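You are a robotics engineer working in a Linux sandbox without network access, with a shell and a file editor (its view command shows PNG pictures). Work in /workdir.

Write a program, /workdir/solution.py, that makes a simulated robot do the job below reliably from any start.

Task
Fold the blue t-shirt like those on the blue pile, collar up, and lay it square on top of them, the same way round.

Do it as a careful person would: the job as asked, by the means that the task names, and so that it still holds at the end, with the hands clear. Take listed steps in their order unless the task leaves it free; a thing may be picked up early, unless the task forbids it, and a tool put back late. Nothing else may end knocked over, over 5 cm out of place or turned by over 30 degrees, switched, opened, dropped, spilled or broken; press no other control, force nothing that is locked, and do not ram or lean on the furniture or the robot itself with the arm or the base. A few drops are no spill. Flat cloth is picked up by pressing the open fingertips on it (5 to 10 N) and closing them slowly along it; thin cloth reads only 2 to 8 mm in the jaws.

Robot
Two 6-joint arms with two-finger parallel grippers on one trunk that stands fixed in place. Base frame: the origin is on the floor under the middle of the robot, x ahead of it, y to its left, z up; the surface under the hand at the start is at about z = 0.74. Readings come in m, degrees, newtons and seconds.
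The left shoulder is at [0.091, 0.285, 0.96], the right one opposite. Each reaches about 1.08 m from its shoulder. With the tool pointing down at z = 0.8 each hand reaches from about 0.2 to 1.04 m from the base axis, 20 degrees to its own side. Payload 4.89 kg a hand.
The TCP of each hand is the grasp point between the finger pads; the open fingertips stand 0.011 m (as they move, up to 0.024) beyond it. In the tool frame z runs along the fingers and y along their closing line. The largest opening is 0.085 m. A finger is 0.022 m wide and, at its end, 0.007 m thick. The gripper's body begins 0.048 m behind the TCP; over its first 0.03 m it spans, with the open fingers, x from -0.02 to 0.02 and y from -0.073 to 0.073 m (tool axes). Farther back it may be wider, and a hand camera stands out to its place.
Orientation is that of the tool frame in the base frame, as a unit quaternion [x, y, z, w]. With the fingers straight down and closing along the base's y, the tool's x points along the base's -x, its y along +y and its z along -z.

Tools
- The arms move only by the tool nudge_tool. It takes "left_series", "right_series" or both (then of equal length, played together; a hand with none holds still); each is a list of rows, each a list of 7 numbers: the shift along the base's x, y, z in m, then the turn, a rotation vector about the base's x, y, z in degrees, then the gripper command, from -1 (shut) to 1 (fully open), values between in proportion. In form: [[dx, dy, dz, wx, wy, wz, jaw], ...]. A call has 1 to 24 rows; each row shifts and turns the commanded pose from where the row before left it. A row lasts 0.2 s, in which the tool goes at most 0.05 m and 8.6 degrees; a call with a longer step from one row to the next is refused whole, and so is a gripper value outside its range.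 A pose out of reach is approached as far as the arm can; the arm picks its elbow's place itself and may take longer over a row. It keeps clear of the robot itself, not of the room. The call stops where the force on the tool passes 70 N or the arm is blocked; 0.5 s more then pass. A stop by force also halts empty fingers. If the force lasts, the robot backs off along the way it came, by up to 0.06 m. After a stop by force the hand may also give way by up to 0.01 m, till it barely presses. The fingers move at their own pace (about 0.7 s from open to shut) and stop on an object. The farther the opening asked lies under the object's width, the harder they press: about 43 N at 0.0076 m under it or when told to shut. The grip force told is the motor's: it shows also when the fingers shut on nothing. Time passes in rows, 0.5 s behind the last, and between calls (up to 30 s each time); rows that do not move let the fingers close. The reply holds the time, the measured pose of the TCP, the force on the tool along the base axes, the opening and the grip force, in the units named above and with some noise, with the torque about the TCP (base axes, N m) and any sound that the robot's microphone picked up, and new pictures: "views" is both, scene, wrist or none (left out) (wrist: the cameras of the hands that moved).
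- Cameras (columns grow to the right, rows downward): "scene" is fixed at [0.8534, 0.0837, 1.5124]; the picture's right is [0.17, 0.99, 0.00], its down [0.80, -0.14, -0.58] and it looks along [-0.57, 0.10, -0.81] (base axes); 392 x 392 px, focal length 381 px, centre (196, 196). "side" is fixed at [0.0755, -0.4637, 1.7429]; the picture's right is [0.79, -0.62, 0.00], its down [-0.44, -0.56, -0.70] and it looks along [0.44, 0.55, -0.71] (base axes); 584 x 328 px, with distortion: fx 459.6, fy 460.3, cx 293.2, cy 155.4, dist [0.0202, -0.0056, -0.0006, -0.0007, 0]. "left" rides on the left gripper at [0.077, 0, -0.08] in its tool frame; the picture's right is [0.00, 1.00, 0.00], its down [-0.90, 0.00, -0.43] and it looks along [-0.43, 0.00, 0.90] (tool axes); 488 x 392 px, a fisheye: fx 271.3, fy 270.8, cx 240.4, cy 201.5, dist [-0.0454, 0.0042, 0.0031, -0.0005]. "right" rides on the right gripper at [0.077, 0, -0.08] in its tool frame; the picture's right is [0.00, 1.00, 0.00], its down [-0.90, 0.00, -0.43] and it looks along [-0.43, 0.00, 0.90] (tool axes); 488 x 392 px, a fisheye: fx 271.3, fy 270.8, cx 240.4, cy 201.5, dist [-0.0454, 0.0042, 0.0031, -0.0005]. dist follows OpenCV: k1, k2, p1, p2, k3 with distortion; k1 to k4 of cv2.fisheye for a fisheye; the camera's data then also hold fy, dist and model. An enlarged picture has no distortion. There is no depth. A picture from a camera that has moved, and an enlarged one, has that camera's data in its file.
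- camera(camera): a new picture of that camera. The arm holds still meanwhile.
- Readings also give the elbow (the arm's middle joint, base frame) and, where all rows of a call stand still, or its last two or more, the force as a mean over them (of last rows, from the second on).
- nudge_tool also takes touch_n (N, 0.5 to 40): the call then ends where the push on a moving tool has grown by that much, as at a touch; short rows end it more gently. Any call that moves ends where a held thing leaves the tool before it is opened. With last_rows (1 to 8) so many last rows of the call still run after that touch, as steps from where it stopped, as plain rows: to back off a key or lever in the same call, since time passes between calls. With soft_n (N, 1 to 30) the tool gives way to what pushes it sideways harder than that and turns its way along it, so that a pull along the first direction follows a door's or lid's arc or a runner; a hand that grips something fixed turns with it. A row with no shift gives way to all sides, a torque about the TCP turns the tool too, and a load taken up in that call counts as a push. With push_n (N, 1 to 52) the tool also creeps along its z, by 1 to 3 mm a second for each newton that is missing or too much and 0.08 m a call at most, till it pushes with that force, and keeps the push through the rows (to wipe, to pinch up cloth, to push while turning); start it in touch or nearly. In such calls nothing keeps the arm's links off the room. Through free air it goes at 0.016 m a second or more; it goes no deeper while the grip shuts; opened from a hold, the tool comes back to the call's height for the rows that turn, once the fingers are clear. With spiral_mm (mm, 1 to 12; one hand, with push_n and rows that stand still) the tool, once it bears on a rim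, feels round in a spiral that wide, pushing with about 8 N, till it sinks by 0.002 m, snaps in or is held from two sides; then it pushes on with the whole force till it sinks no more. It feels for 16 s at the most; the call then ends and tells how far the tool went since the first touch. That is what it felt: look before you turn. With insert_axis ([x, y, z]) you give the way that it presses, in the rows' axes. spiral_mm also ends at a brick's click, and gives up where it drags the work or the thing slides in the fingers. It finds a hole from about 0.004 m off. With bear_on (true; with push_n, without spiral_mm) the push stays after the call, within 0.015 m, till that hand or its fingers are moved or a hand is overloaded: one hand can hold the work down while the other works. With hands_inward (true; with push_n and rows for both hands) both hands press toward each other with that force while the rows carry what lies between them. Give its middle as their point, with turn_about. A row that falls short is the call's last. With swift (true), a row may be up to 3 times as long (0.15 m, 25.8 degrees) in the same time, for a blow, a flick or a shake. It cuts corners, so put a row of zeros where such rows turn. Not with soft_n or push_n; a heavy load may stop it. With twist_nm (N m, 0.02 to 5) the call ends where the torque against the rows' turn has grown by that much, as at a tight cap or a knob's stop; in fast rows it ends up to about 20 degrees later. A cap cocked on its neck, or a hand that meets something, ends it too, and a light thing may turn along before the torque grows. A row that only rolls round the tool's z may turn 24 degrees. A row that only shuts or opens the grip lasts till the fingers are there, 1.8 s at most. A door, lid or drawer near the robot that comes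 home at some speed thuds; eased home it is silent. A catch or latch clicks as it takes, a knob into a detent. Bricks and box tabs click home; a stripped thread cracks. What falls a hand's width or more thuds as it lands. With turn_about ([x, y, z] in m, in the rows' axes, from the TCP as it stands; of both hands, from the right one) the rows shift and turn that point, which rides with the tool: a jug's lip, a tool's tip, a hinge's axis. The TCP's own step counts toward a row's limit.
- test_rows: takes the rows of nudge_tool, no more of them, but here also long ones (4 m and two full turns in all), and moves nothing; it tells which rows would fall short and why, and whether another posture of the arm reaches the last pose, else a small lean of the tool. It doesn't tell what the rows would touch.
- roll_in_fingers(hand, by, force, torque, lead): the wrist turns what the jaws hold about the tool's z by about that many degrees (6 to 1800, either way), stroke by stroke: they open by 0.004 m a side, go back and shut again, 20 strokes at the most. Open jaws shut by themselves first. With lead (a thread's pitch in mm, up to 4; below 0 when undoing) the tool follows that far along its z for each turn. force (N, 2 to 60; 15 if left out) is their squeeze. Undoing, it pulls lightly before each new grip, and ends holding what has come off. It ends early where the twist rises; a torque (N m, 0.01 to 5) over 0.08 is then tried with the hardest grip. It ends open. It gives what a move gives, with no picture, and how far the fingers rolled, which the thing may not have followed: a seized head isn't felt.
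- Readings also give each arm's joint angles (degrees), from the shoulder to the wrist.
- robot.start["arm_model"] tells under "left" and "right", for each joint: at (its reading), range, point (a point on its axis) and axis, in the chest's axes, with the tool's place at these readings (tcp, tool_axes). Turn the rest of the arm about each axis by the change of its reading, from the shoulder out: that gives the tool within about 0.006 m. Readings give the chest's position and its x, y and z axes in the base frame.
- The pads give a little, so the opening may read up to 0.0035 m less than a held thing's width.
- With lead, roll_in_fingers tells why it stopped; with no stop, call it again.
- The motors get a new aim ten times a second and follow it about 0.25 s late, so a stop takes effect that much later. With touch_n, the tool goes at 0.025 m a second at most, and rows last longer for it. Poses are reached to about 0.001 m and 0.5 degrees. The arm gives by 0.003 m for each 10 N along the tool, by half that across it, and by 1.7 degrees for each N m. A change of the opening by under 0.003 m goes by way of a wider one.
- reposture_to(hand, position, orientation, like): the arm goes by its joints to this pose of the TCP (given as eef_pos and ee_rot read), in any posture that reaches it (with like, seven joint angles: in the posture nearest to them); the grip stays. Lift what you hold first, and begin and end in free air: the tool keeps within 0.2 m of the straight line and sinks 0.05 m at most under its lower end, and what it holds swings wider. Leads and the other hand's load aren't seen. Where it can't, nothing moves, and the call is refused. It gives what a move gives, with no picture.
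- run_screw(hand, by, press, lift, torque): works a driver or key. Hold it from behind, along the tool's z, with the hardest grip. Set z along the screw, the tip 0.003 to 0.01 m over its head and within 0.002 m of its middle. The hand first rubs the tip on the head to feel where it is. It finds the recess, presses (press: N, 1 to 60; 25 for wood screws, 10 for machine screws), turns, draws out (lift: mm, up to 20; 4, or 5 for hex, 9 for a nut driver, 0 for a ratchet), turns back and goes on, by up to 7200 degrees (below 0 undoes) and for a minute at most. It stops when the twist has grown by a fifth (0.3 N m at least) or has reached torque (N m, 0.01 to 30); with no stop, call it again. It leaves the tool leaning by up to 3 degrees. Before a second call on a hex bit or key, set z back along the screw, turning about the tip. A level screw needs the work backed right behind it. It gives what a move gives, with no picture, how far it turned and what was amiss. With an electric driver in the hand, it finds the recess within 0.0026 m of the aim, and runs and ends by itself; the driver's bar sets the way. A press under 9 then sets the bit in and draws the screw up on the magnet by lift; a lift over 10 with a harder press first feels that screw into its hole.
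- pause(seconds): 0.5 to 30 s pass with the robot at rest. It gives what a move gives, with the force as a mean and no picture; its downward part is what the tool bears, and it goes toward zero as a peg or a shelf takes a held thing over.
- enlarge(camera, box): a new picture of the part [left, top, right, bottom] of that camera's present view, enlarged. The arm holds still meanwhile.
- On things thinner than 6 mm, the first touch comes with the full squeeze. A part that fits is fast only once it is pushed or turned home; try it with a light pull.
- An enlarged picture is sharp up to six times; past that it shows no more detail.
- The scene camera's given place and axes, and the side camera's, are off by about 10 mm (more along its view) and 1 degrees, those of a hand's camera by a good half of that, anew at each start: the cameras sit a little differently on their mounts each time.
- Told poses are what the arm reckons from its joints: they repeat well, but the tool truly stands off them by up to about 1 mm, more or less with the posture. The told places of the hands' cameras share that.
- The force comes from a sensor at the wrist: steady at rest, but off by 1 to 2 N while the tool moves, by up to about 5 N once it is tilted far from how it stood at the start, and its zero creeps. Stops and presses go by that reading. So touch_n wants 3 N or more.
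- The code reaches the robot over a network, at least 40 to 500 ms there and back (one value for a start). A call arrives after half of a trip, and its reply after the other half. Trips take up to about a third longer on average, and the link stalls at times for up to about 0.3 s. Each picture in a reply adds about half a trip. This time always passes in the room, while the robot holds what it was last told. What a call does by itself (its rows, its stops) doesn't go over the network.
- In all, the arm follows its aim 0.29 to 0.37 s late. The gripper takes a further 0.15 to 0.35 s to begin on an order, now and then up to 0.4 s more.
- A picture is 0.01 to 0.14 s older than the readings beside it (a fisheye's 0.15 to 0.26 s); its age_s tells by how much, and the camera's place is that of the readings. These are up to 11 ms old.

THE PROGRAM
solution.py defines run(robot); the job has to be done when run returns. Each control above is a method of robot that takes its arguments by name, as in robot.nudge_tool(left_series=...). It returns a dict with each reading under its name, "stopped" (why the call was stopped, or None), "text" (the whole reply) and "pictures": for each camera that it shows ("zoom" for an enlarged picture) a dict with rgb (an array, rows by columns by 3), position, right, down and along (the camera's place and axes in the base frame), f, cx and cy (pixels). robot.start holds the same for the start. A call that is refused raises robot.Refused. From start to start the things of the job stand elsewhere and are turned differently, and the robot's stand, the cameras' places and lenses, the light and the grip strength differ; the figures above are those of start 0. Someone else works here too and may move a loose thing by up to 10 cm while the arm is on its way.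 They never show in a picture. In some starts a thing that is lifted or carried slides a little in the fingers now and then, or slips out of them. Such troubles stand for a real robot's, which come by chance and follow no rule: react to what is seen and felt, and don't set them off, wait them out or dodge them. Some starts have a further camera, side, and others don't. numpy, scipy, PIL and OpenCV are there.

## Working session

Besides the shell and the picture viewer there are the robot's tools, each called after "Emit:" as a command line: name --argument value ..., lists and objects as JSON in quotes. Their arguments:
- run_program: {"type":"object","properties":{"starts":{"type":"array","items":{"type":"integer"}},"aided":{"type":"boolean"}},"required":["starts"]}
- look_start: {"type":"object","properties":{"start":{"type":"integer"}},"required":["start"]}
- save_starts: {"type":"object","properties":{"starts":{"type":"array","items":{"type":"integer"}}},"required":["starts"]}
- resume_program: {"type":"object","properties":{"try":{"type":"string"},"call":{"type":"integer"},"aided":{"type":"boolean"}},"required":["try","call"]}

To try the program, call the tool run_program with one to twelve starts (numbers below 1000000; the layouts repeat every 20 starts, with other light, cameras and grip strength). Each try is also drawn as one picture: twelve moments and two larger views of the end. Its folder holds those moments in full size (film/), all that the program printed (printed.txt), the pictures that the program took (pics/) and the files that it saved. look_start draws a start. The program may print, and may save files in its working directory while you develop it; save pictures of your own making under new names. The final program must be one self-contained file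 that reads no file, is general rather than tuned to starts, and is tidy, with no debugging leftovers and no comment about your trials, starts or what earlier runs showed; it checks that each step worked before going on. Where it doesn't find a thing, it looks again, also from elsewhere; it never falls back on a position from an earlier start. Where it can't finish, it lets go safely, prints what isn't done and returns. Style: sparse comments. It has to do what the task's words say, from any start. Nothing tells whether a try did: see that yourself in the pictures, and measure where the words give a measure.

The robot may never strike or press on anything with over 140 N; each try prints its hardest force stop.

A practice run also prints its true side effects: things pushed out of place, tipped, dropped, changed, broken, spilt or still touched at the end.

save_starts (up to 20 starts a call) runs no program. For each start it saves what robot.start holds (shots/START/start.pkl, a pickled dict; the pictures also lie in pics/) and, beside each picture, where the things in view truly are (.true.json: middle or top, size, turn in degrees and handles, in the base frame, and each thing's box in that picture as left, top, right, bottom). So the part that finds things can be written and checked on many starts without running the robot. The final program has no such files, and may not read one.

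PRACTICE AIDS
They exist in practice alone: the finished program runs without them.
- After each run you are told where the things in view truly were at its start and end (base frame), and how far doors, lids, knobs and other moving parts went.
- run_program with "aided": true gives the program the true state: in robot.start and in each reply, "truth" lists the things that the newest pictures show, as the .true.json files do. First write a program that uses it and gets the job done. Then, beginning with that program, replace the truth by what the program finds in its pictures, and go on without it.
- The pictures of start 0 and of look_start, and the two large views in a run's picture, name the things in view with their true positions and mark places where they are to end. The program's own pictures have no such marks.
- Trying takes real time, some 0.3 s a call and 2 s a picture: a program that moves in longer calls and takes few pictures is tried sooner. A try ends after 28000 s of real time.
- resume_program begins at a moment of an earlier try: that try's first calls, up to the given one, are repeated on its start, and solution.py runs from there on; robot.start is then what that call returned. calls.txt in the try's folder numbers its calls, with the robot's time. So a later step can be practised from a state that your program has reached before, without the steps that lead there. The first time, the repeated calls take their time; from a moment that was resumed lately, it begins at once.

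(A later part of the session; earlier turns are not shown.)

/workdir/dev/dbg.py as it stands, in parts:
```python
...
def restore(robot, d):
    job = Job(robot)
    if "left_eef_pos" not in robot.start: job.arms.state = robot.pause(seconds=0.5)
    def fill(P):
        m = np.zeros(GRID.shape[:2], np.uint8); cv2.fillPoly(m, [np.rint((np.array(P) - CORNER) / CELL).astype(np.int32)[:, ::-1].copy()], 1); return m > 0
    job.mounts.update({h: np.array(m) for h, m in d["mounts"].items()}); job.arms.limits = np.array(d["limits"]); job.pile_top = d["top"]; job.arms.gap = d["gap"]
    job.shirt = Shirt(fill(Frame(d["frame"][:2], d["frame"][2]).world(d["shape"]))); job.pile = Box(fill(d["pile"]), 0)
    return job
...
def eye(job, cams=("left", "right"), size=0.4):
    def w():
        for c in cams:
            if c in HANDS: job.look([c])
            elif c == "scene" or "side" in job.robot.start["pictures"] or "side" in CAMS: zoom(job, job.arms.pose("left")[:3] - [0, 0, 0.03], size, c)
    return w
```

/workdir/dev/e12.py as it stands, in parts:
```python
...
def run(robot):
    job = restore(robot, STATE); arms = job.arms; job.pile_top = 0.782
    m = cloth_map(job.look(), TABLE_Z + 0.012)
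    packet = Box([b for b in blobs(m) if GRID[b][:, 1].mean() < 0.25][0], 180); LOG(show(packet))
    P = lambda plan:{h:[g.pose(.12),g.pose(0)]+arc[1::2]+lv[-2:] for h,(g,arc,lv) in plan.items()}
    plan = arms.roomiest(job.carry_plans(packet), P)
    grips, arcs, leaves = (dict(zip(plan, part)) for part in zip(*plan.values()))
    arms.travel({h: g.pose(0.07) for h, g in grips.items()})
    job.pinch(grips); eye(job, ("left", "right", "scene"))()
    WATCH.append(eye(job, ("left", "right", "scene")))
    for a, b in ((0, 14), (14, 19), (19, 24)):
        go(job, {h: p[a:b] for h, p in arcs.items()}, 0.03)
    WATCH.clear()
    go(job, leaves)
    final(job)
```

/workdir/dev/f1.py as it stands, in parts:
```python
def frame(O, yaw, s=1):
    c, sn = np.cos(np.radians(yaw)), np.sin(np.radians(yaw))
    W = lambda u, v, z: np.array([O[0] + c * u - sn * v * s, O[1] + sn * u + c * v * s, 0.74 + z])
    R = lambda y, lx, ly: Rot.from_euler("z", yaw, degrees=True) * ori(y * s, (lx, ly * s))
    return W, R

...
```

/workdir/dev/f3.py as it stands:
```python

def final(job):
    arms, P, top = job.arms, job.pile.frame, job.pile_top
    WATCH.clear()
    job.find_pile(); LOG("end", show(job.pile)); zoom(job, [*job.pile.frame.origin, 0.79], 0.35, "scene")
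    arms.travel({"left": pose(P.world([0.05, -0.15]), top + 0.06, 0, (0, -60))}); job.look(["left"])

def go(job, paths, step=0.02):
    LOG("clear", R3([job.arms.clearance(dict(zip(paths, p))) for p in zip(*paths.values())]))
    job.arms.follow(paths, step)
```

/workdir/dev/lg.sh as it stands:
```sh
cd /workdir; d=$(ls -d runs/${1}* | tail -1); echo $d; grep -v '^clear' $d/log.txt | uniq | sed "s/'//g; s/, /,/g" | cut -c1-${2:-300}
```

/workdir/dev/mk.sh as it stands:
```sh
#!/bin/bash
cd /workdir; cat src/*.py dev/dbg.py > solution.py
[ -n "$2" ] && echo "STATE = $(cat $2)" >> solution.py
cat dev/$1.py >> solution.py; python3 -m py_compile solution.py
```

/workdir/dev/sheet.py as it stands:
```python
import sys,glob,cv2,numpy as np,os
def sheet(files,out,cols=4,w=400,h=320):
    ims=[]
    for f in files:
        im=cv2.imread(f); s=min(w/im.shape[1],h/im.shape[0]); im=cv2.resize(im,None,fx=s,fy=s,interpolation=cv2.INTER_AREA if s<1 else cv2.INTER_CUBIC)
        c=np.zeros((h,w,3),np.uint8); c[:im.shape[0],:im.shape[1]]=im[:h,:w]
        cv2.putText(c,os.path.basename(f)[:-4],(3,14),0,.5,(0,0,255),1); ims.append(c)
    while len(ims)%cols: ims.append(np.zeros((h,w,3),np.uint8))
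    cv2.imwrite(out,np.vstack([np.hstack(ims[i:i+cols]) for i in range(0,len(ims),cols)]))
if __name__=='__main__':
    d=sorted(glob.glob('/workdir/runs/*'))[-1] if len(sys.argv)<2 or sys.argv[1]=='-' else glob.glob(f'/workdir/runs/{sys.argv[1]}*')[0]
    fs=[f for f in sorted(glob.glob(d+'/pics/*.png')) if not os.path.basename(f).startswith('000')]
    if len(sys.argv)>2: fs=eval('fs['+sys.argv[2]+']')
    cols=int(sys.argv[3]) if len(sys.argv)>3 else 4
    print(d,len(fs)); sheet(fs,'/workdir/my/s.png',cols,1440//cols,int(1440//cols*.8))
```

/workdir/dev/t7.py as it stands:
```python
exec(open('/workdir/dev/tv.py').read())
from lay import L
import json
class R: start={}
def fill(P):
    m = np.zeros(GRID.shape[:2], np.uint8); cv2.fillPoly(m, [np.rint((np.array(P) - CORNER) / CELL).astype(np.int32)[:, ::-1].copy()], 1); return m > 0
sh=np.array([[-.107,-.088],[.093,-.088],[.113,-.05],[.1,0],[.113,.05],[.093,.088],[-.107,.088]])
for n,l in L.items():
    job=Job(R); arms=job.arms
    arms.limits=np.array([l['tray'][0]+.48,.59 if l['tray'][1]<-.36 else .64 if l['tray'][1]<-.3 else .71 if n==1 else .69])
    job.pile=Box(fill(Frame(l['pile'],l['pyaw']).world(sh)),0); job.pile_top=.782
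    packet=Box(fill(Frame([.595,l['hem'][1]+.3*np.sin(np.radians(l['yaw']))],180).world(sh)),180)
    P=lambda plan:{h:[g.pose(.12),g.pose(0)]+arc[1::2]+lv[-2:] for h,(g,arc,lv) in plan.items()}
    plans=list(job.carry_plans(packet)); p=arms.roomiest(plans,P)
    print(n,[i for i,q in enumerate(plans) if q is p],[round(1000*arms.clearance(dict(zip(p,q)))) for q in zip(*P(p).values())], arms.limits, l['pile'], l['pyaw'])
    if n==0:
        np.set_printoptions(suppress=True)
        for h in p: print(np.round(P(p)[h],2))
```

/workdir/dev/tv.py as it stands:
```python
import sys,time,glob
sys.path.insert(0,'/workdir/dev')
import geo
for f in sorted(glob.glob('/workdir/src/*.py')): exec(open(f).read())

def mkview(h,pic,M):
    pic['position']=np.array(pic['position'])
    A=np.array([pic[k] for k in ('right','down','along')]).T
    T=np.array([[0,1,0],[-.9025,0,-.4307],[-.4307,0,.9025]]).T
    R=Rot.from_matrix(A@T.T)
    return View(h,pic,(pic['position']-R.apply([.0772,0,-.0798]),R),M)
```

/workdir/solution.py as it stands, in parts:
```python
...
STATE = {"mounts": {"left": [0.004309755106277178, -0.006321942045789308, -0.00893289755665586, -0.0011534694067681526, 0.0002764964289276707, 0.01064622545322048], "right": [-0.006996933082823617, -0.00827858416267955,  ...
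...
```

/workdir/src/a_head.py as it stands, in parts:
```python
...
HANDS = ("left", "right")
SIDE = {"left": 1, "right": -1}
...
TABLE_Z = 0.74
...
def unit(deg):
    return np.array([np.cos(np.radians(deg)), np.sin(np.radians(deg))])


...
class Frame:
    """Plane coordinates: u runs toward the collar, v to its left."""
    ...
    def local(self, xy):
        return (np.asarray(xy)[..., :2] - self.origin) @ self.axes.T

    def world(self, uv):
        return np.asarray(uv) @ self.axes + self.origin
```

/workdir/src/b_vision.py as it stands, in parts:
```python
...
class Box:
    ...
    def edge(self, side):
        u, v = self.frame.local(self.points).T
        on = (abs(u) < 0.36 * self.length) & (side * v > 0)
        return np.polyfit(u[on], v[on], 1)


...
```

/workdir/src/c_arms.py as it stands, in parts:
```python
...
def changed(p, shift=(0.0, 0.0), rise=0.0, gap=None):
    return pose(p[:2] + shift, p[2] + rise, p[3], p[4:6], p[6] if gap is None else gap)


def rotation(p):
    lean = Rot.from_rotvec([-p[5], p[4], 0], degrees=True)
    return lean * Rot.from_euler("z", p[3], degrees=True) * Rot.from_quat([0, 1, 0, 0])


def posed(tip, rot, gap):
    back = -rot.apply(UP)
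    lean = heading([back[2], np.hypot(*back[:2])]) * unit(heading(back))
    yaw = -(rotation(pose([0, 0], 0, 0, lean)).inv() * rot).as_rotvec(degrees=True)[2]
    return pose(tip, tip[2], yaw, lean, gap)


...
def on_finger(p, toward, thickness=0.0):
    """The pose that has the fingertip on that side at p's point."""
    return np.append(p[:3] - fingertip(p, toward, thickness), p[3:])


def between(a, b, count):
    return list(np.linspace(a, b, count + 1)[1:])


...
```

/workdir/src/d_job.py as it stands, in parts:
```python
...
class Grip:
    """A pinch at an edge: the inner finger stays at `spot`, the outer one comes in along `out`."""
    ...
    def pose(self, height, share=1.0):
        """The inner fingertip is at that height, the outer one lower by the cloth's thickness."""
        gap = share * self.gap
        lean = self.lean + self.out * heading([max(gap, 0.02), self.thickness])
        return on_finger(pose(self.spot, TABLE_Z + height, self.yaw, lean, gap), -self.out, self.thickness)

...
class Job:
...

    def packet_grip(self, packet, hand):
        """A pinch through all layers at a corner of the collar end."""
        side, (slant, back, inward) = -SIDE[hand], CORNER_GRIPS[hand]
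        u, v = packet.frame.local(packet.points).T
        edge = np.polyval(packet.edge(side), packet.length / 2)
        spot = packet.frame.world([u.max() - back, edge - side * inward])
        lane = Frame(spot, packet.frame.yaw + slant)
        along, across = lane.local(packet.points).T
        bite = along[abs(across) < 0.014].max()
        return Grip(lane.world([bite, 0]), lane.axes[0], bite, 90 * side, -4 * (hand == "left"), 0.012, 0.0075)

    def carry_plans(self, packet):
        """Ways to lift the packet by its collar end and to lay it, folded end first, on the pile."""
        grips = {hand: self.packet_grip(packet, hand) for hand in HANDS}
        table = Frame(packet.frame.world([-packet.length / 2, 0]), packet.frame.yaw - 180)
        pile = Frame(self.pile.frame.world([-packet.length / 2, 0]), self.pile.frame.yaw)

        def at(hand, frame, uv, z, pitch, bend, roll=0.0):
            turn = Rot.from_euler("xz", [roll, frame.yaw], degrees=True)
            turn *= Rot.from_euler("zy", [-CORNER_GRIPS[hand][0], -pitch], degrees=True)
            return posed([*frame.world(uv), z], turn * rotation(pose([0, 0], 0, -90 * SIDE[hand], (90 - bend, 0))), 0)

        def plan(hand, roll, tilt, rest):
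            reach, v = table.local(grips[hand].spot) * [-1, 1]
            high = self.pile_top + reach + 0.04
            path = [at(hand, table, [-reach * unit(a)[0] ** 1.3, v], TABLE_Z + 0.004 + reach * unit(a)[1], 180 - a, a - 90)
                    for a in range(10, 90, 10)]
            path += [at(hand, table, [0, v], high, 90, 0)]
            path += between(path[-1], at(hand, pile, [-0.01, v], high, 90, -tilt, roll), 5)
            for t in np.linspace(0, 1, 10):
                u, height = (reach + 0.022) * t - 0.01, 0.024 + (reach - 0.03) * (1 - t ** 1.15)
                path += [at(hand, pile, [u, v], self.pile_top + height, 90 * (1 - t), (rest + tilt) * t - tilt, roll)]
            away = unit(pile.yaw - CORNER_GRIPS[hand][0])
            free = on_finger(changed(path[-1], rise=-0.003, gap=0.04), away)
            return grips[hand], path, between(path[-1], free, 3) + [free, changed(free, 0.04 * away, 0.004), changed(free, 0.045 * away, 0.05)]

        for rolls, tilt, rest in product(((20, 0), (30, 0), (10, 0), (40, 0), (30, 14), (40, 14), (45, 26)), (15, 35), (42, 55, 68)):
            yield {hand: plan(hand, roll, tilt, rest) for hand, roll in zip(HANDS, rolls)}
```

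View /workdir/my/s.png

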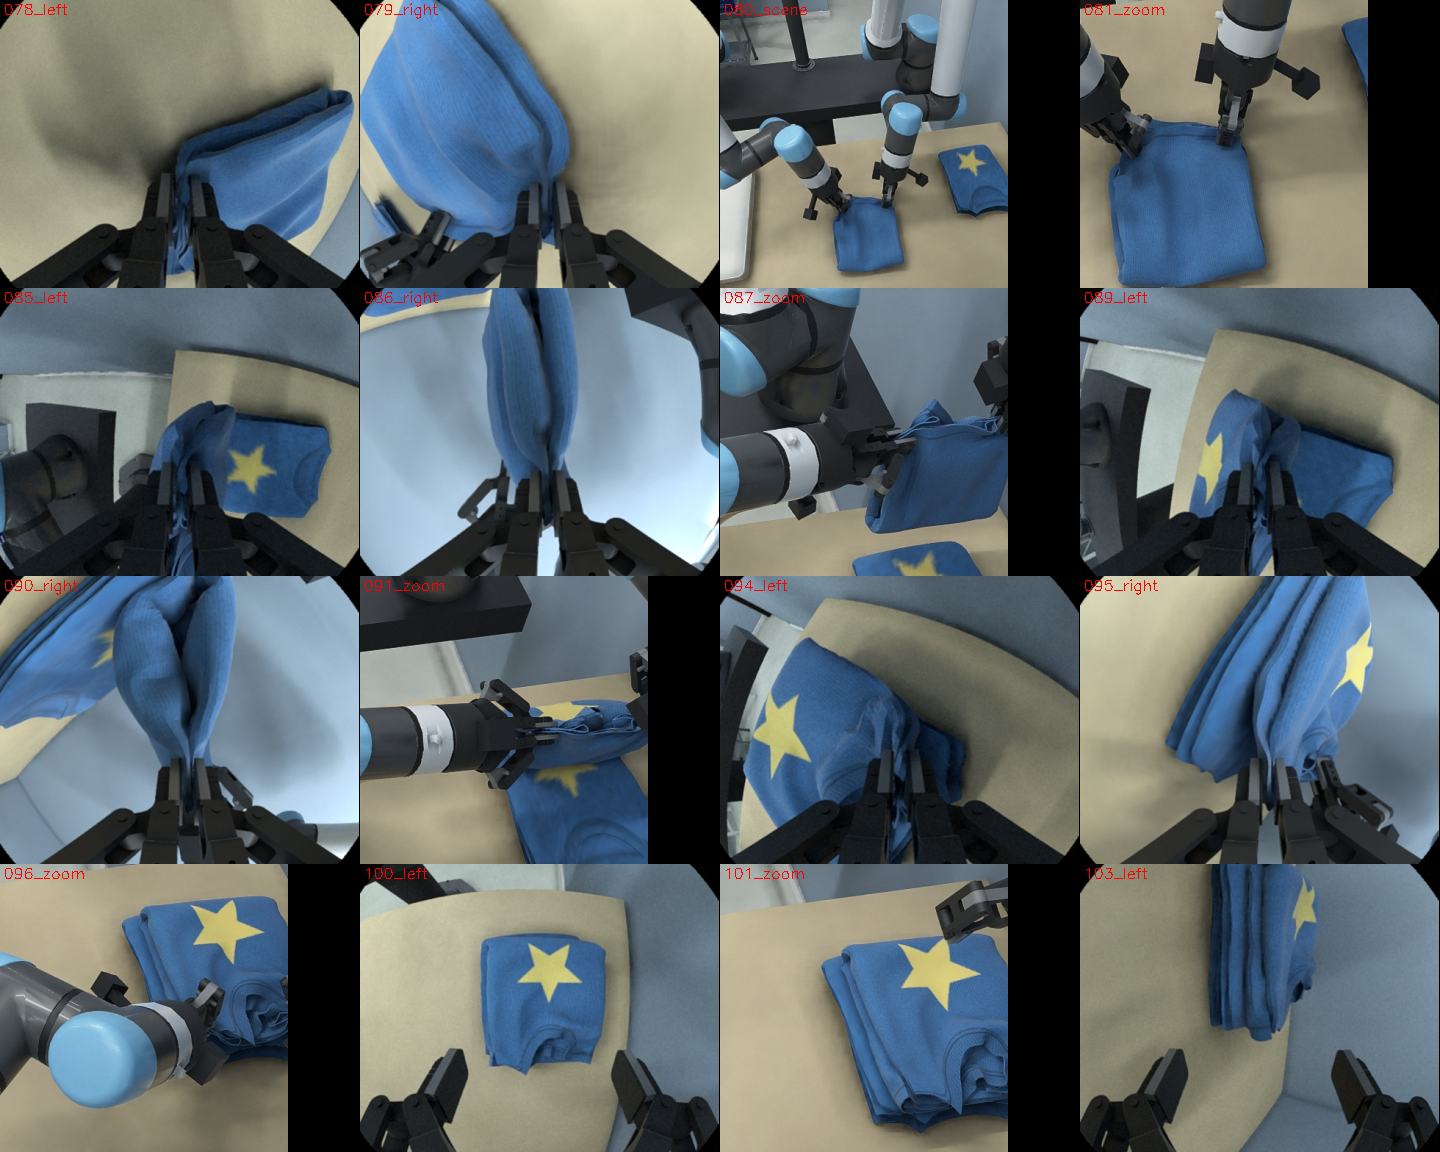

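```bash
cd /workdir && cat > dev/crop.py <<'E'
import sys,glob,cv2,numpy as np
d=sorted(glob.glob('/workdir/runs/*'))[-1] if sys.argv[1]=='-' else glob.glob(f'/workdir/runs/{sys.argv[1]}*')[0]
ims=[]
for a in sys.argv[2:]:
    n,x,y,r=map(int,a.split(','))
    im=cv2.imread(glob.glob(f'{d}/pics/{n:03d}_*.png')[0]); im=cv2.getRectSubPix(im,(2*r,2*r),(x,y))
    im=(255*(im/255.)**.7).astype(np.uint8)
    ims.append(cv2.resize(im,(480,480),interpolation=cv2.INTER_CUBIC))
while len(ims)%3: ims.append(ims[0]*0)
cv2.imwrite('/workdir/my/s2.png',np.vstack([np.hstack(ims[i:i+3]) for i in range(0,len(ims),3)]))
E
python3 dev/crop.py 016 78,250,290,100 87,300,200,100 91,300,200,100 96,300,210,100 100,250,190,120 101,270,260,130
```

```text
(no output)
```

View /workdir/my/s2.png

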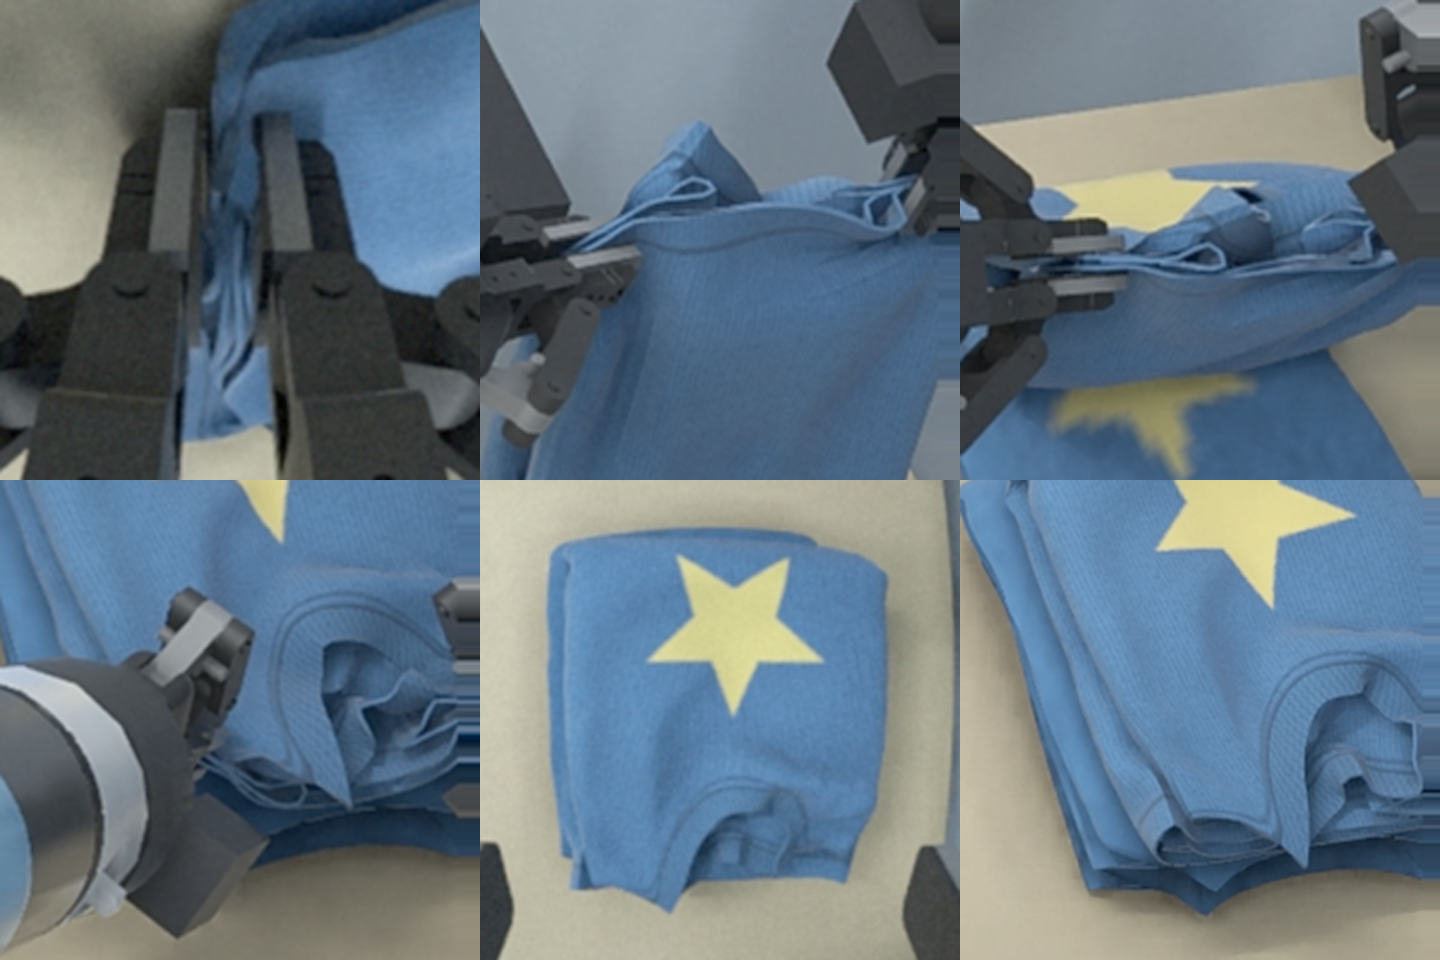

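```bash
cd /workdir && python3 - <<'E'
s=open('src/d_job.py').read()
i=s.index('    def packet_grip')
s=s[:i]+'''    def carry_plans(self, packet):
        """Ways to lift the packet by its collar end and to lay it, folded end first, on the pile."""
        table = Frame(packet.frame.world([-packet.length / 2, 0]), packet.frame.yaw - 180)
        pile = Frame(self.pile.frame.world([-packet.length / 2, 0]), self.pile.frame.yaw)
        reach = -table.local(packet.points)[:, 0].min() - 0.055
        high, low = self.pile_top + reach + 0.04, self.pile_top + 0.024

        def plan(hand, lean):
            side = SIDE[hand]
            v = -np.polyval(packet.edge(-side), packet.length / 2) - side * 0.036
            lane = Frame(table.world([-reach, v]), table.yaw + side * (180 - SLANT))
            along, across = lane.local(packet.points).T
            bite = along[abs(across) < 0.014].max()
            grip = Grip(lane.world([bite, 0]), lane.axes[0], bite, -side * (90 + SLANT), 0, 0.012, 0.0075)
            path = []
            for a in (*range(15, 91, 15), 90):
                turn = Rot.from_euler("yzyz", [180 - a, side * SLANT, a - 180, table.yaw], degrees=True)
                tip = [*table.world([-reach * unit(a)[0] ** 1.3, v]), TABLE_Z + 0.004 + reach * unit(a)[1]]
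                path.append(posed(tip, turn * rotation(pose([0, 0], 0, -90 * side)), 0))
            path[-1][2] = high
            last = pose(pile.world([reach + 0.012, v + side * 0.002]), low, pile.yaw + side * (SLANT - 90), lean, 0)
            above = changed(last, -reach * pile.axes[0], high - low)
            path += between(path[-1], np.append(0.7 * path[-1][:3] + 0.3 * above[:3], above[3:]), 4)
            path += between(path[-1], above, 3) + list(np.linspace(changed(above, rise=-0.05), last, 6))
            away = unit(pile.yaw + side * SLANT)
            free = on_finger(changed(last, rise=-0.003, gap=0.035), last[4:6])
            clear = changed(free, 0.04 * away, 0.004)
            clear[5] -= 8 * (hand == "left")
            return grip, path, between(last, free, 3) + [free, clear, changed(clear, rise=0.05)]

        for leans in product(LEANS["left"], LEANS["right"]):
            yield {hand: plan(hand, lean) for hand, lean in zip(HANDS, leans)}
'''
open('src/d_job.py','w').write(s)
s=open('src/a_head.py').read()
import re
s=re.sub(r'CORNER_GRIPS = .*\n','''SLANT = 62  # between the packet's long axis and the pinches that carry it
LEANS = {"left": [(x, y) for y in (10, 0, -8, -16, -24, -30) for x in (10, 25, -10)],
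         "right": [(20, -43), (0, -52), (-20, -52)]}
''',s)
open('src/a_head.py','w').write(s)
s=open('dev/t7.py').read()
s=s.replace("[i for i,q in enumerate(plans) if q is p]","[p[h][1][-1][4:6] for h in p]")
open('dev/t7.py','w').write(s)
E
python3 dev/t7.py
```

```text
Traceback (most recent call last):
  File "/workdir/dev/t7.py", line 14, in <module>
    plans=list(job.carry_plans(packet)); p=arms.roomiest(plans,P)
  File "<string>", line 241, in carry_plans
  File "<string>", line 226, in plan
  File "scipy/spatial/transform/_rotation.pyx", line 1413, in scipy.spatial.transform._rotation.Rotation.from_euler
ValueError: Expected axis specification to be a non-empty string of upto 3 characters, got yzyz
```

```bash
cd /workdir && python3 - <<'E'
s=open('src/d_job.py').read()
s=s.replace('''turn = Rot.from_euler("yzyz", [180 - a, side * SLANT, a - 180, table.yaw], degrees=True)''','''turn = Rot.from_euler("zyz", [side * SLANT, a - 180, table.yaw], degrees=True)''')
s=s.replace("rotation(pose([0, 0], 0, -90 * side)), 0))","rotation(pose([0, 0], 0, -90 * side, (180 - a, 0))), 0))")
open('src/d_job.py','w').write(s)
E
python3 dev/t7.py
```

```text
0 [array([10.,  0.]), array([ 20., -43.])] [17, 17, 34, 64, 67, 65, 60, 22, 24, 24, 24, 13, 24, 24] [0.98 0.69] [0.497 0.495] 2.0
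[[   0.52    0.22    0.85 -152.     -3.39    6.37    0.06]
 [   0.52    0.22    0.73 -152.     -3.39    6.37    0.06]
 [   0.57    0.19    0.83 -144.98   13.78   26.48    0.  ]
 [   0.63    0.19    0.89 -123.44   15.24   50.74    0.  ]
 [   0.7     0.19    0.91  -90.      0.     62.      0.  ]
 [   0.68    0.22    0.99  -74.08    2.5    46.5     0.  ]
 [   0.63    0.27    0.99  -42.24    7.5    15.5     0.  ]
 [   0.54    0.38    0.99  -26.31   10.      0.      0.  ]
 [   0.4     0.55    0.99  -26.31   10.      0.      0.  ]
 [   0.43    0.55    0.91  -26.31   10.      0.      0.  ]
 [   0.5     0.55    0.86  -26.31   10.      0.      0.  ]
 [   0.56    0.55    0.81  -26.31   10.      0.      0.  ]
 [   0.57    0.57    0.81  -26.31   10.     -8.      0.04]
 [   0.57    0.57    0.86  -26.31   10.     -8.      0.04]]
[[  0.52   0.06   0.85 152.    -3.39  -6.37   0.06]
 [  0.52   0.06   0.73 152.    -3.39  -6.37   0.06]
 [  0.57   0.09   0.83 144.98  13.78 -26.48   0.  ]
 [  0.63   0.09   0.89 123.44  15.24 -50.74   0.  ]
 [  0.7    0.09   0.91  90.    -0.   -62.     0.  ]
 [  0.68   0.11   0.99  74.92   5.   -57.25   0.  ]
 [  0.63   0.17   0.99  44.76  15.   -47.75   0.  ]
 [  0.54   0.27   0.99  29.69  20.   -43.     0.  ]
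 [  0.4    0.44   0.99  29.69  20.   -43.     0.  ]
 [  0.44   0.44   0.91  29.69  20.   -43.     0.  ]
 [  0.5    0.44   0.86  29.69  20.   -43.     0.  ]
 [  0.57   0.44   0.81  29.69  20.   -43.     0.  ]
 [  0.58   0.42   0.82  29.69  20.   -43.     0.04]
 [  0.58   0.42   0.87  29.69  20.   -43.     0.04]]
1 [array([10.,  0.]), array([  0., -52.])] [17, 17, 34, 64, 67, 65, 61, 34, 35, 35, 17, 2, 13, 13] [0.98 0.71] [0.454 0.545] 2.0
2 [array([ 10., -16.]), array([ 20., -43.])] [17, 17, 34, 64, 67, 64, 46, 4, 7, 7, 7, 7, 1, 1] [0.88 0.59] [0.353 0.444] 6.0
3 [array([25., -8.]), array([  0., -52.])] [17, 17, 34, 64, 67, 65, 59, 28, 28, 28, 17, 5, 17, 17] [0.98 0.64] [0.571 0.452] 8.0
4 [array([ 10., -16.]), array([ 20., -43.])] [17, 17, 34, 64, 67, 64, 46, 4, 7, 7, 7, 7, 17, 17] [0.88 0.59] [0.484 0.4  ] 11.0
5 [array([-10.,  -8.]), array([ 20., -43.])] [17, 17, 34, 64, 67, 64, 57, 20, 27, 27, 27, 27, 10, 10] [0.88 0.64] [0.442 0.458] 15.0
6 [array([10., -8.]), array([ 20., -43.])] [17, 17, 34, 64, 67, 65, 58, 13, 13, 13, 13, 13, 4, 4] [0.93 0.59] [0.398 0.418] -8.0
7 [array([-10.,  -8.]), array([ 20., -43.])] [17, 17, 34, 64, 67, 64, 58, 29, 11, 10, 12, 19, 12, 12] [0.93 0.59] [0.537 0.415] -15.0
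8 [array([10., -8.]), array([ 20., -43.])] [17, 17, 34, 64, 67, 65, 57, 13, 13, 13, 13, 13, 15, 15] [0.93 0.59] [0.455 0.395] -6.0
9 [array([ 10., -16.]), array([ 20., -43.])] [17, 17, 34, 64, 67, 64, 46, 4, 6, 6, 6, 6, 10, 10] [0.93 0.59] [0.471 0.42 ] 4.0
10 [array([ 10., -16.]), array([ 20., -43.])] [17, 17, 34, 64, 67, 64, 46, 4, 7, 7, 7, 7, 10, 10] [0.88 0.59] [0.377 0.427] 7.0
11 [array([ 10., -16.]), array([ 20., -43.])] [17, 17, 34, 64, 67, 64, 46, 4, 7, 7, 7, 7, 3, 3] [0.93 0.59] [0.401 0.429] 11.0
12 [array([-10.,   0.]), array([  0., -52.])] [17, 17, 34, 64, 67, 65, 60, 38, 13, 11, 10, 12, 3, 3] [1.03 0.69] [0.617 0.508] -12.0
13 [array([ 10., -24.]), array([  0., -52.])] [17, 17, 34, 64, 67, 64, 44, 2, 5, 5, 5, 5, 21, 21] [0.93 0.59] [0.52  0.424] 12.0
14 [array([10.,  0.]), array([ 20., -43.])] [17, 17, 34, 64, 67, 65, 60, 22, 24, 24, 24, 10, 20, 20] [0.93 0.59] [0.382 0.373] 8.0
15 [array([ 25., -16.]), array([ 20., -43.])] [17, 17, 34, 64, 67, 64, 46, 2, 4, 4, 4, 4, 49, 49] [0.88 0.69] [0.344 0.5  ] 2.0
16 [array([ 10., -24.]), array([  0., -52.])] [17, 17, 34, 64, 67, 64, 45, 6, 8, 8, 8, 8, 17, 17] [0.93 0.59] [0.512 0.444] 1.0
17 [array([ 10., -16.]), array([ 20., -43.])] [17, 17, 34, 64, 67, 64, 45, 4, 7, 7, 7, 7, 13, 13] [0.88 0.59] [0.497 0.395] 20.0
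18 [array([10.,  0.]), array([ 20., -43.])] [17, 17, 34, 64, 67, 65, 59, 25, 4, 2, 5, 13, 27, 27] [0.93 0.59] [0.432 0.392] -17.0
19 [array([10.,  0.]), array([ 20., -43.])] [17, 17, 34, 64, 67, 65, 60, 23, 24, 24, 21, 16, 29, 29] [0.98 0.69] [0.508 0.496] -5.0
```

```bash
cd /workdir && sed -i 's/((0, 14), (14, 19), (19, 24))/((0, 14), (14, 17), (17, 20))/' dev/e12.py && bash dev/mk.sh e12 runs/014_start0/s4.json
```

```text
(no output)
```

Emit:
resume_program --try "runs/014_start0" --call 48 --aided true

```text
start 0: the program ran to its end; ended at 172 s after 31 calls; force stops 0; side effects: none; picture: runs/017_start0/film.png
truly, at the start (base frame, m): blue t-shirt middle [0.548, 0.139, 0.742], its own corners (two of the hem, then the upper outer ends) [[0.314, -0.024, 0.742], [0.319, 0.309, 0.742], [0.666, 0.39, 0.743], [0.659, -0.115, 0.743]], the middle of its top edge [0.751, 0.136, 0.742], 100% lying open; folded blue t-shirt middle [0.497, 0.495, 0.771], turned -88.0 degrees; folded blue t-shirt middle [0.507, 0.5, 0.75], turned -91.0 degrees; white order tray middle [0.5, -0.285, 0.76], turned -90.0 degrees
truly, at the end (base frame, m): blue t-shirt middle [0.498, 0.504, 0.796], its own corners (two of the hem, then the upper outer ends) [[0.596, 0.52, 0.793], [0.602, 0.468, 0.795], [0.509, 0.554, 0.791], [0.492, 0.463, 0.795]], the middle of its top edge [0.601, 0.503, 0.795], 24% lying open; folded blue t-shirt middle [0.497, 0.495, 0.771], turned -88.0 degrees; folded blue t-shirt middle [0.507, 0.5, 0.75], turned -91.0 degrees; white order tray middle [0.5, -0.285, 0.76], turned -90.0 degrees
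```

```bash
cd /workdir && bash dev/lg.sh; python3 dev/sheet.py - 2: 4
```

```text
runs/017_start0
   TRUTH {corners: [[0.49,0.051,0.748],[0.692,0.045,0.753],[0.71,0.206,0.763],[0.505,0.23,0.748]],top_z: 0.781,own_corners: [[0.51,0.178,0.747],[0.505,0.098,0.746],[0.582,0.188,0.755],[0.588,0.094,0.753]],lies_open: 0.27,neck: [0.489,0.142,0.742]}
c[0.598,0.132] yaw176.3 L0.221 W0.176 taper0.005 fill0.99 over0.009
[123.3|10] n24 l:[0.525,0.216,0.86][-156,-3,7] F-0.4 g57.3/0 r:[0.516,0.059,0.86][148,-4,-6] F-0.2 g56.9/0 
[124.8|12] n2 l:[0.525,0.215,0.802][-156,-3,7] F0.3 g57.3/0 r:[0.516,0.059,0.802][148,-4,-6] F-1.0 g56.9/0 
[126.2|16] n2 l:[0.527,0.215,0.748][-155,-3,7] F0.6 g57.3/0 r:[0.517,0.06,0.748][148,-4,-7] F0.2 g56.9/0 
[128.2|29] n5P l:[0.527,0.214,0.741][-155,-3,7] F5.6 g57.7/1 r:[0.517,0.061,0.74][148,-4,-7] F7.4 g57.3/1 
[131.6|61] n7P l:[0.536,0.192,0.746][-156,-8,19] F3.7 g7.0/25 r:[0.529,0.08,0.746][149,-11,-18] F5.5 g7.4/29 
   TRUTH {corners: [[0.477,0.092,0.746],[0.69,0.046,0.754],[0.706,0.208,0.765],[0.485,0.178,0.743]],top_z: 0.781,own_corners: [[0.512,0.163,0.747],[0.507,0.105,0.745],[0.579,0.189,0.753],[0.586,0.094,0.752]],lies_open: 0.24,neck: [0.492,0.14,0.742]}
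[139.7|136] n24 l:[0.694,0.199,0.995][-81,5,50] F-1.5 g6.6/23 r:[0.687,0.091,0.993][76,1,-59] F1.5 g7.0/28 
[146.6|194] n24 l:[0.412,0.523,0.995][-25,10,0] F-0.5 g6.6/23 r:[0.416,0.413,0.994][30,20,-43] F1.5 g6.6/27 
[147.8|205] n1 l:[0.393,0.545,0.995][-25,10,0] F-0.8 g6.6/23 r:[0.398,0.434,0.994][30,20,-43] F0.7 g6.6/28 
   TRUTH {corners: [[0.334,0.585,0.883],[0.342,0.416,0.869],[0.409,0.409,1.017],[0.42,0.54,0.985]],top_z: 1.026,own_corners: [[0.422,0.516,0.988],[0.425,0.458,0.995],[0.37,0.548,0.946],[0.37,0.451,0.937]],lies_open: 0.12,neck: [0.425,0.493,1.007]}
   TRUTH {corners: [[0.339,0.585,0.881],[0.348,0.415,0.867],[0.41,0.409,1.017],[0.421,0.54,0.985]],top_z: 1.026,own_corners: [[0.423,0.516,0.988],[0.425,0.458,0.995],[0.371,0.548,0.946],[0.373,0.451,0.937]],lies_open: 0.11,neck: [0.424,0.493,1.008]}
[152.7|252] n6 l:[0.463,0.548,0.891][-25,10,0] F0.4 g6.6/23 r:[0.467,0.438,0.89][31,20,-43] F2.5 g6.6/28 
   TRUTH {corners: [[0.365,0.589,0.797],[0.366,0.417,0.779],[0.479,0.413,0.913],[0.49,0.544,0.881]],top_z: 0.922,own_corners: [[0.492,0.52,0.883],[0.495,0.462,0.89],[0.439,0.551,0.84],[0.433,0.455,0.83]],lies_open: 0.16,neck: [0.496,0.498,0.898]}
[156.7|291] n6 l:[0.567,0.553,0.806][-25,10,0] F0.7 g6.6/23 r:[0.573,0.443,0.806][31,20,-43] F1.4 g6.6/27 
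   TRUTH {corners: [[0.408,0.59,0.796],[0.413,0.415,0.789],[0.585,0.418,0.829],[0.595,0.548,0.796]],top_z: 0.837,own_corners: [[0.597,0.525,0.799],[0.601,0.467,0.805],[0.509,0.552,0.791],[0.493,0.462,0.795]],lies_open: 0.23,neck: [0.603,0.506,0.803]}
   TRUTH {corners: [[0.408,0.59,0.796],[0.413,0.415,0.789],[0.585,0.418,0.829],[0.595,0.548,0.796]],top_z: 0.837,own_corners: [[0.597,0.525,0.799],[0.601,0.467,0.806],[0.509,0.552,0.791],[0.493,0.462,0.795]],lies_open: 0.23,neck: [0.603,0.506,0.803]}
[161.5|323] n10 l:[0.577,0.575,0.857][-26,10,-8] F-0.5 g34.7/0 r:[0.587,0.418,0.868][31,20,-43] F2.4 g34.7/0 
[166.2|327] n18 l:[0.515,0.484,0.983][0,18,-5] F0.1 g85.0/0 r:[0.449,-0.18,1.02][0,0,0] F-1.6 g85.0/0 
   TRUTH {corners: [[0.408,0.591,0.794],[0.413,0.415,0.788],[0.602,0.425,0.793],[0.606,0.577,0.791]],top_z: 0.822,own_corners: [[0.596,0.52,0.793],[0.602,0.468,0.795],[0.509,0.554,0.791],[0.492,0.463,0.795]],lies_open: 0.24,neck: [0.601,0.503,0.795]}
end c[0.502,0.504] yaw-2.1 L0.227 W0.194 taper-0.025 fill0.97 over0.011
[170.8|332] n11 l:[0.551,0.347,0.842][0,0,-60] F1.0 g85.0/0 r:[0.449,-0.18,1.02][0,0,0] F-0.8 g85.0/0 
   TRUTH {corners: [[0.408,0.591,0.794],[0.413,0.415,0.788],[0.602,0.425,0.793],[0.606,0.577,0.791]],top_z: 0.822,own_corners: [[0.596,0.52,0.793],[0.602,0.468,0.795],[0.509,0.554,0.791],[0.492,0.463,0.795]],lies_open: 0.24,neck: [0.601,0.503,0.795]}
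/workdir/runs/017_start0 16
```

View /workdir/my/s.png

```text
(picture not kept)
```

```bash
cd /workdir && grep -n "156.7" runs/017_start0/calls.txt; cat dev/f3.py > dev/e13.py; cat >> dev/e13.py <<'E'

def run(robot):
    job = restore(robot, STATE); arms = job.arms; job.pile_top = 0.782; arms.gap = {h: 0 for h in HANDS}
    P = job.pile.frame
    now = {h: arms.pose(h) for h in HANDS}
    free = {h: changed(p, rise=-0.004, gap=0.012) for h, p in now.items()}
    go(job, {h: [free[h]] * 3 for h in HANDS})
    for d in (0.015, 0.03, 0.045):
        to = {h: changed(free[h], d * unit(P.yaw + SIDE[h] * 75)) for h in HANDS}
        to["left"][5] -= 180 * d
        go(job, {h: [to[h]] for h in HANDS}, 0.005)
        eye(job, ("left", "right", "scene"))()
    go(job, {h: [changed(to[h], gap=0.03), changed(to[h], rise=0.05, gap=0.03)] for h in HANDS})
    final(job)
E
bash dev/mk.sh e13 runs/014_start0/s4.json
```

```text
70:70 156.7 s nudge_tool
```

Emit:
resume_program --try "runs/017_start0" --call 70 --aided true

```text
start 0: the program ran to its end; ended at 181 s after 20 calls; force stops 0; side effects: none; picture: runs/018_start0/film.png
truly, at the start (base frame, m): blue t-shirt middle [0.548, 0.139, 0.742], its own corners (two of the hem, then the upper outer ends) [[0.314, -0.024, 0.742], [0.319, 0.309, 0.742], [0.666, 0.39, 0.743], [0.659, -0.115, 0.743]], the middle of its top edge [0.751, 0.136, 0.742], 100% lying open; folded blue t-shirt middle [0.497, 0.495, 0.771], turned -88.0 degrees; folded blue t-shirt middle [0.507, 0.5, 0.75], turned -91.0 degrees; white order tray middle [0.5, -0.285, 0.76], turned -90.0 degrees
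truly, at the end (base frame, m): blue t-shirt middle [0.511, 0.528, 0.793], its own corners (two of the hem, then the upper outer ends) [[0.607, 0.567, 0.792], [0.619, 0.508, 0.789], [0.515, 0.579, 0.791], [0.512, 0.486, 0.795]], the middle of its top edge [0.616, 0.545, 0.796], 25% lying open; folded blue t-shirt middle [0.497, 0.495, 0.771], turned -88.0 degrees; folded blue t-shirt middle [0.507, 0.5, 0.75], turned -91.0 degrees; white order tray middle [0.5, -0.285, 0.76], turned -90.0 degrees
```

```bash
cd /workdir && bash dev/lg.sh; python3 dev/sheet.py - 0: 4
```

```text
runs/018_start0
[158.3|277] n3 l:[0.567,0.554,0.802][-25,10,0] F0.5 g12.1/0 r:[0.573,0.442,0.802][31,20,-43] F2.2 g12.1/0 
[159.9|289] n3 l:[0.57,0.567,0.801][-25,10,-3] F0.3 g12.1/1 r:[0.578,0.428,0.803][31,20,-43] F1.7 g12.1/1 
   TRUTH {corners: [[0.407,0.59,0.794],[0.415,0.415,0.79],[0.592,0.419,0.811],[0.593,0.565,0.8]],top_z: 0.832,own_corners: [[0.598,0.533,0.796],[0.602,0.472,0.801],[0.509,0.556,0.791],[0.494,0.465,0.795]],lies_open: 0.24,neck: [0.605,0.512,0.8]}
   TRUTH {corners: [[0.407,0.59,0.794],[0.415,0.415,0.79],[0.592,0.419,0.811],[0.593,0.565,0.8]],top_z: 0.832,own_corners: [[0.598,0.533,0.795],[0.602,0.472,0.801],[0.509,0.556,0.791],[0.494,0.465,0.795]],lies_open: 0.24,neck: [0.605,0.512,0.8]}
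[164.1|317] n4 l:[0.574,0.583,0.802][-25,10,-5] F0.3 g12.1/1 r:[0.582,0.413,0.803][31,20,-43] F1.3 g12.1/0 
   TRUTH {corners: [[0.407,0.593,0.793],[0.428,0.419,0.79],[0.615,0.439,0.794],[0.597,0.58,0.8]],top_z: 0.831,own_corners: [[0.603,0.55,0.793],[0.612,0.491,0.791],[0.513,0.568,0.791],[0.504,0.475,0.795]],lies_open: 0.24,neck: [0.611,0.528,0.797]}
   TRUTH {corners: [[0.407,0.593,0.793],[0.428,0.419,0.79],[0.615,0.439,0.794],[0.597,0.58,0.8]],top_z: 0.831,own_corners: [[0.603,0.551,0.793],[0.612,0.491,0.791],[0.513,0.568,0.791],[0.504,0.475,0.795]],lies_open: 0.24,neck: [0.611,0.528,0.797]}
[167.6|341] n3 l:[0.577,0.597,0.802][-25,10,-8] F-0.4 g12.1/1 r:[0.587,0.4,0.802][31,20,-43] F1.6 g12.1/0 
   TRUTH {corners: [[0.409,0.598,0.791],[0.44,0.425,0.79],[0.625,0.457,0.791],[0.599,0.594,0.8]],top_z: 0.831,own_corners: [[0.606,0.567,0.793],[0.619,0.508,0.789],[0.516,0.579,0.791],[0.512,0.485,0.795]],lies_open: 0.25,neck: [0.616,0.545,0.796]}
   TRUTH {corners: [[0.409,0.598,0.791],[0.44,0.425,0.79],[0.625,0.457,0.791],[0.599,0.594,0.8]],top_z: 0.831,own_corners: [[0.606,0.567,0.793],[0.619,0.508,0.789],[0.516,0.579,0.791],[0.512,0.485,0.795]],lies_open: 0.25,neck: [0.616,0.545,0.797]}
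[171.3|365] n4 l:[0.577,0.598,0.852][-25,10,-8] F0.4 g30.0/0 r:[0.587,0.399,0.853][31,20,-43] F1.6 g30.0/0 
[175.9|373] n18 l:[0.515,0.484,0.982][0,18,-5] F-0.5 g85.0/0 r:[0.45,-0.179,1.02][0,0,0] F-0.4 g85.0/0 
   TRUTH {corners: [[0.409,0.597,0.785],[0.44,0.426,0.79],[0.625,0.457,0.791],[0.605,0.616,0.758]],top_z: 0.82,own_corners: [[0.607,0.567,0.792],[0.619,0.508,0.789],[0.515,0.579,0.791],[0.512,0.486,0.795]],lies_open: 0.25,neck: [0.616,0.545,0.796]}
end c[0.51,0.516] yaw4.7 L0.247 W0.208 taper-0.027 fill0.95 over0.010
[180.5|378] n11 l:[0.552,0.347,0.842][0,0,-60] F0.5 g85.0/0 r:[0.45,-0.179,1.02][0,0,0] F-0.4 g85.0/0 
   TRUTH {corners: [[0.409,0.597,0.785],[0.44,0.426,0.79],[0.625,0.457,0.791],[0.605,0.616,0.758]],top_z: 0.82,own_corners: [[0.607,0.567,0.792],[0.619,0.508,0.789],[0.515,0.579,0.791],[0.512,0.486,0.795]],lies_open: 0.25,neck: [0.616,0.545,0.796]}
/workdir/runs/018_start0 13
```

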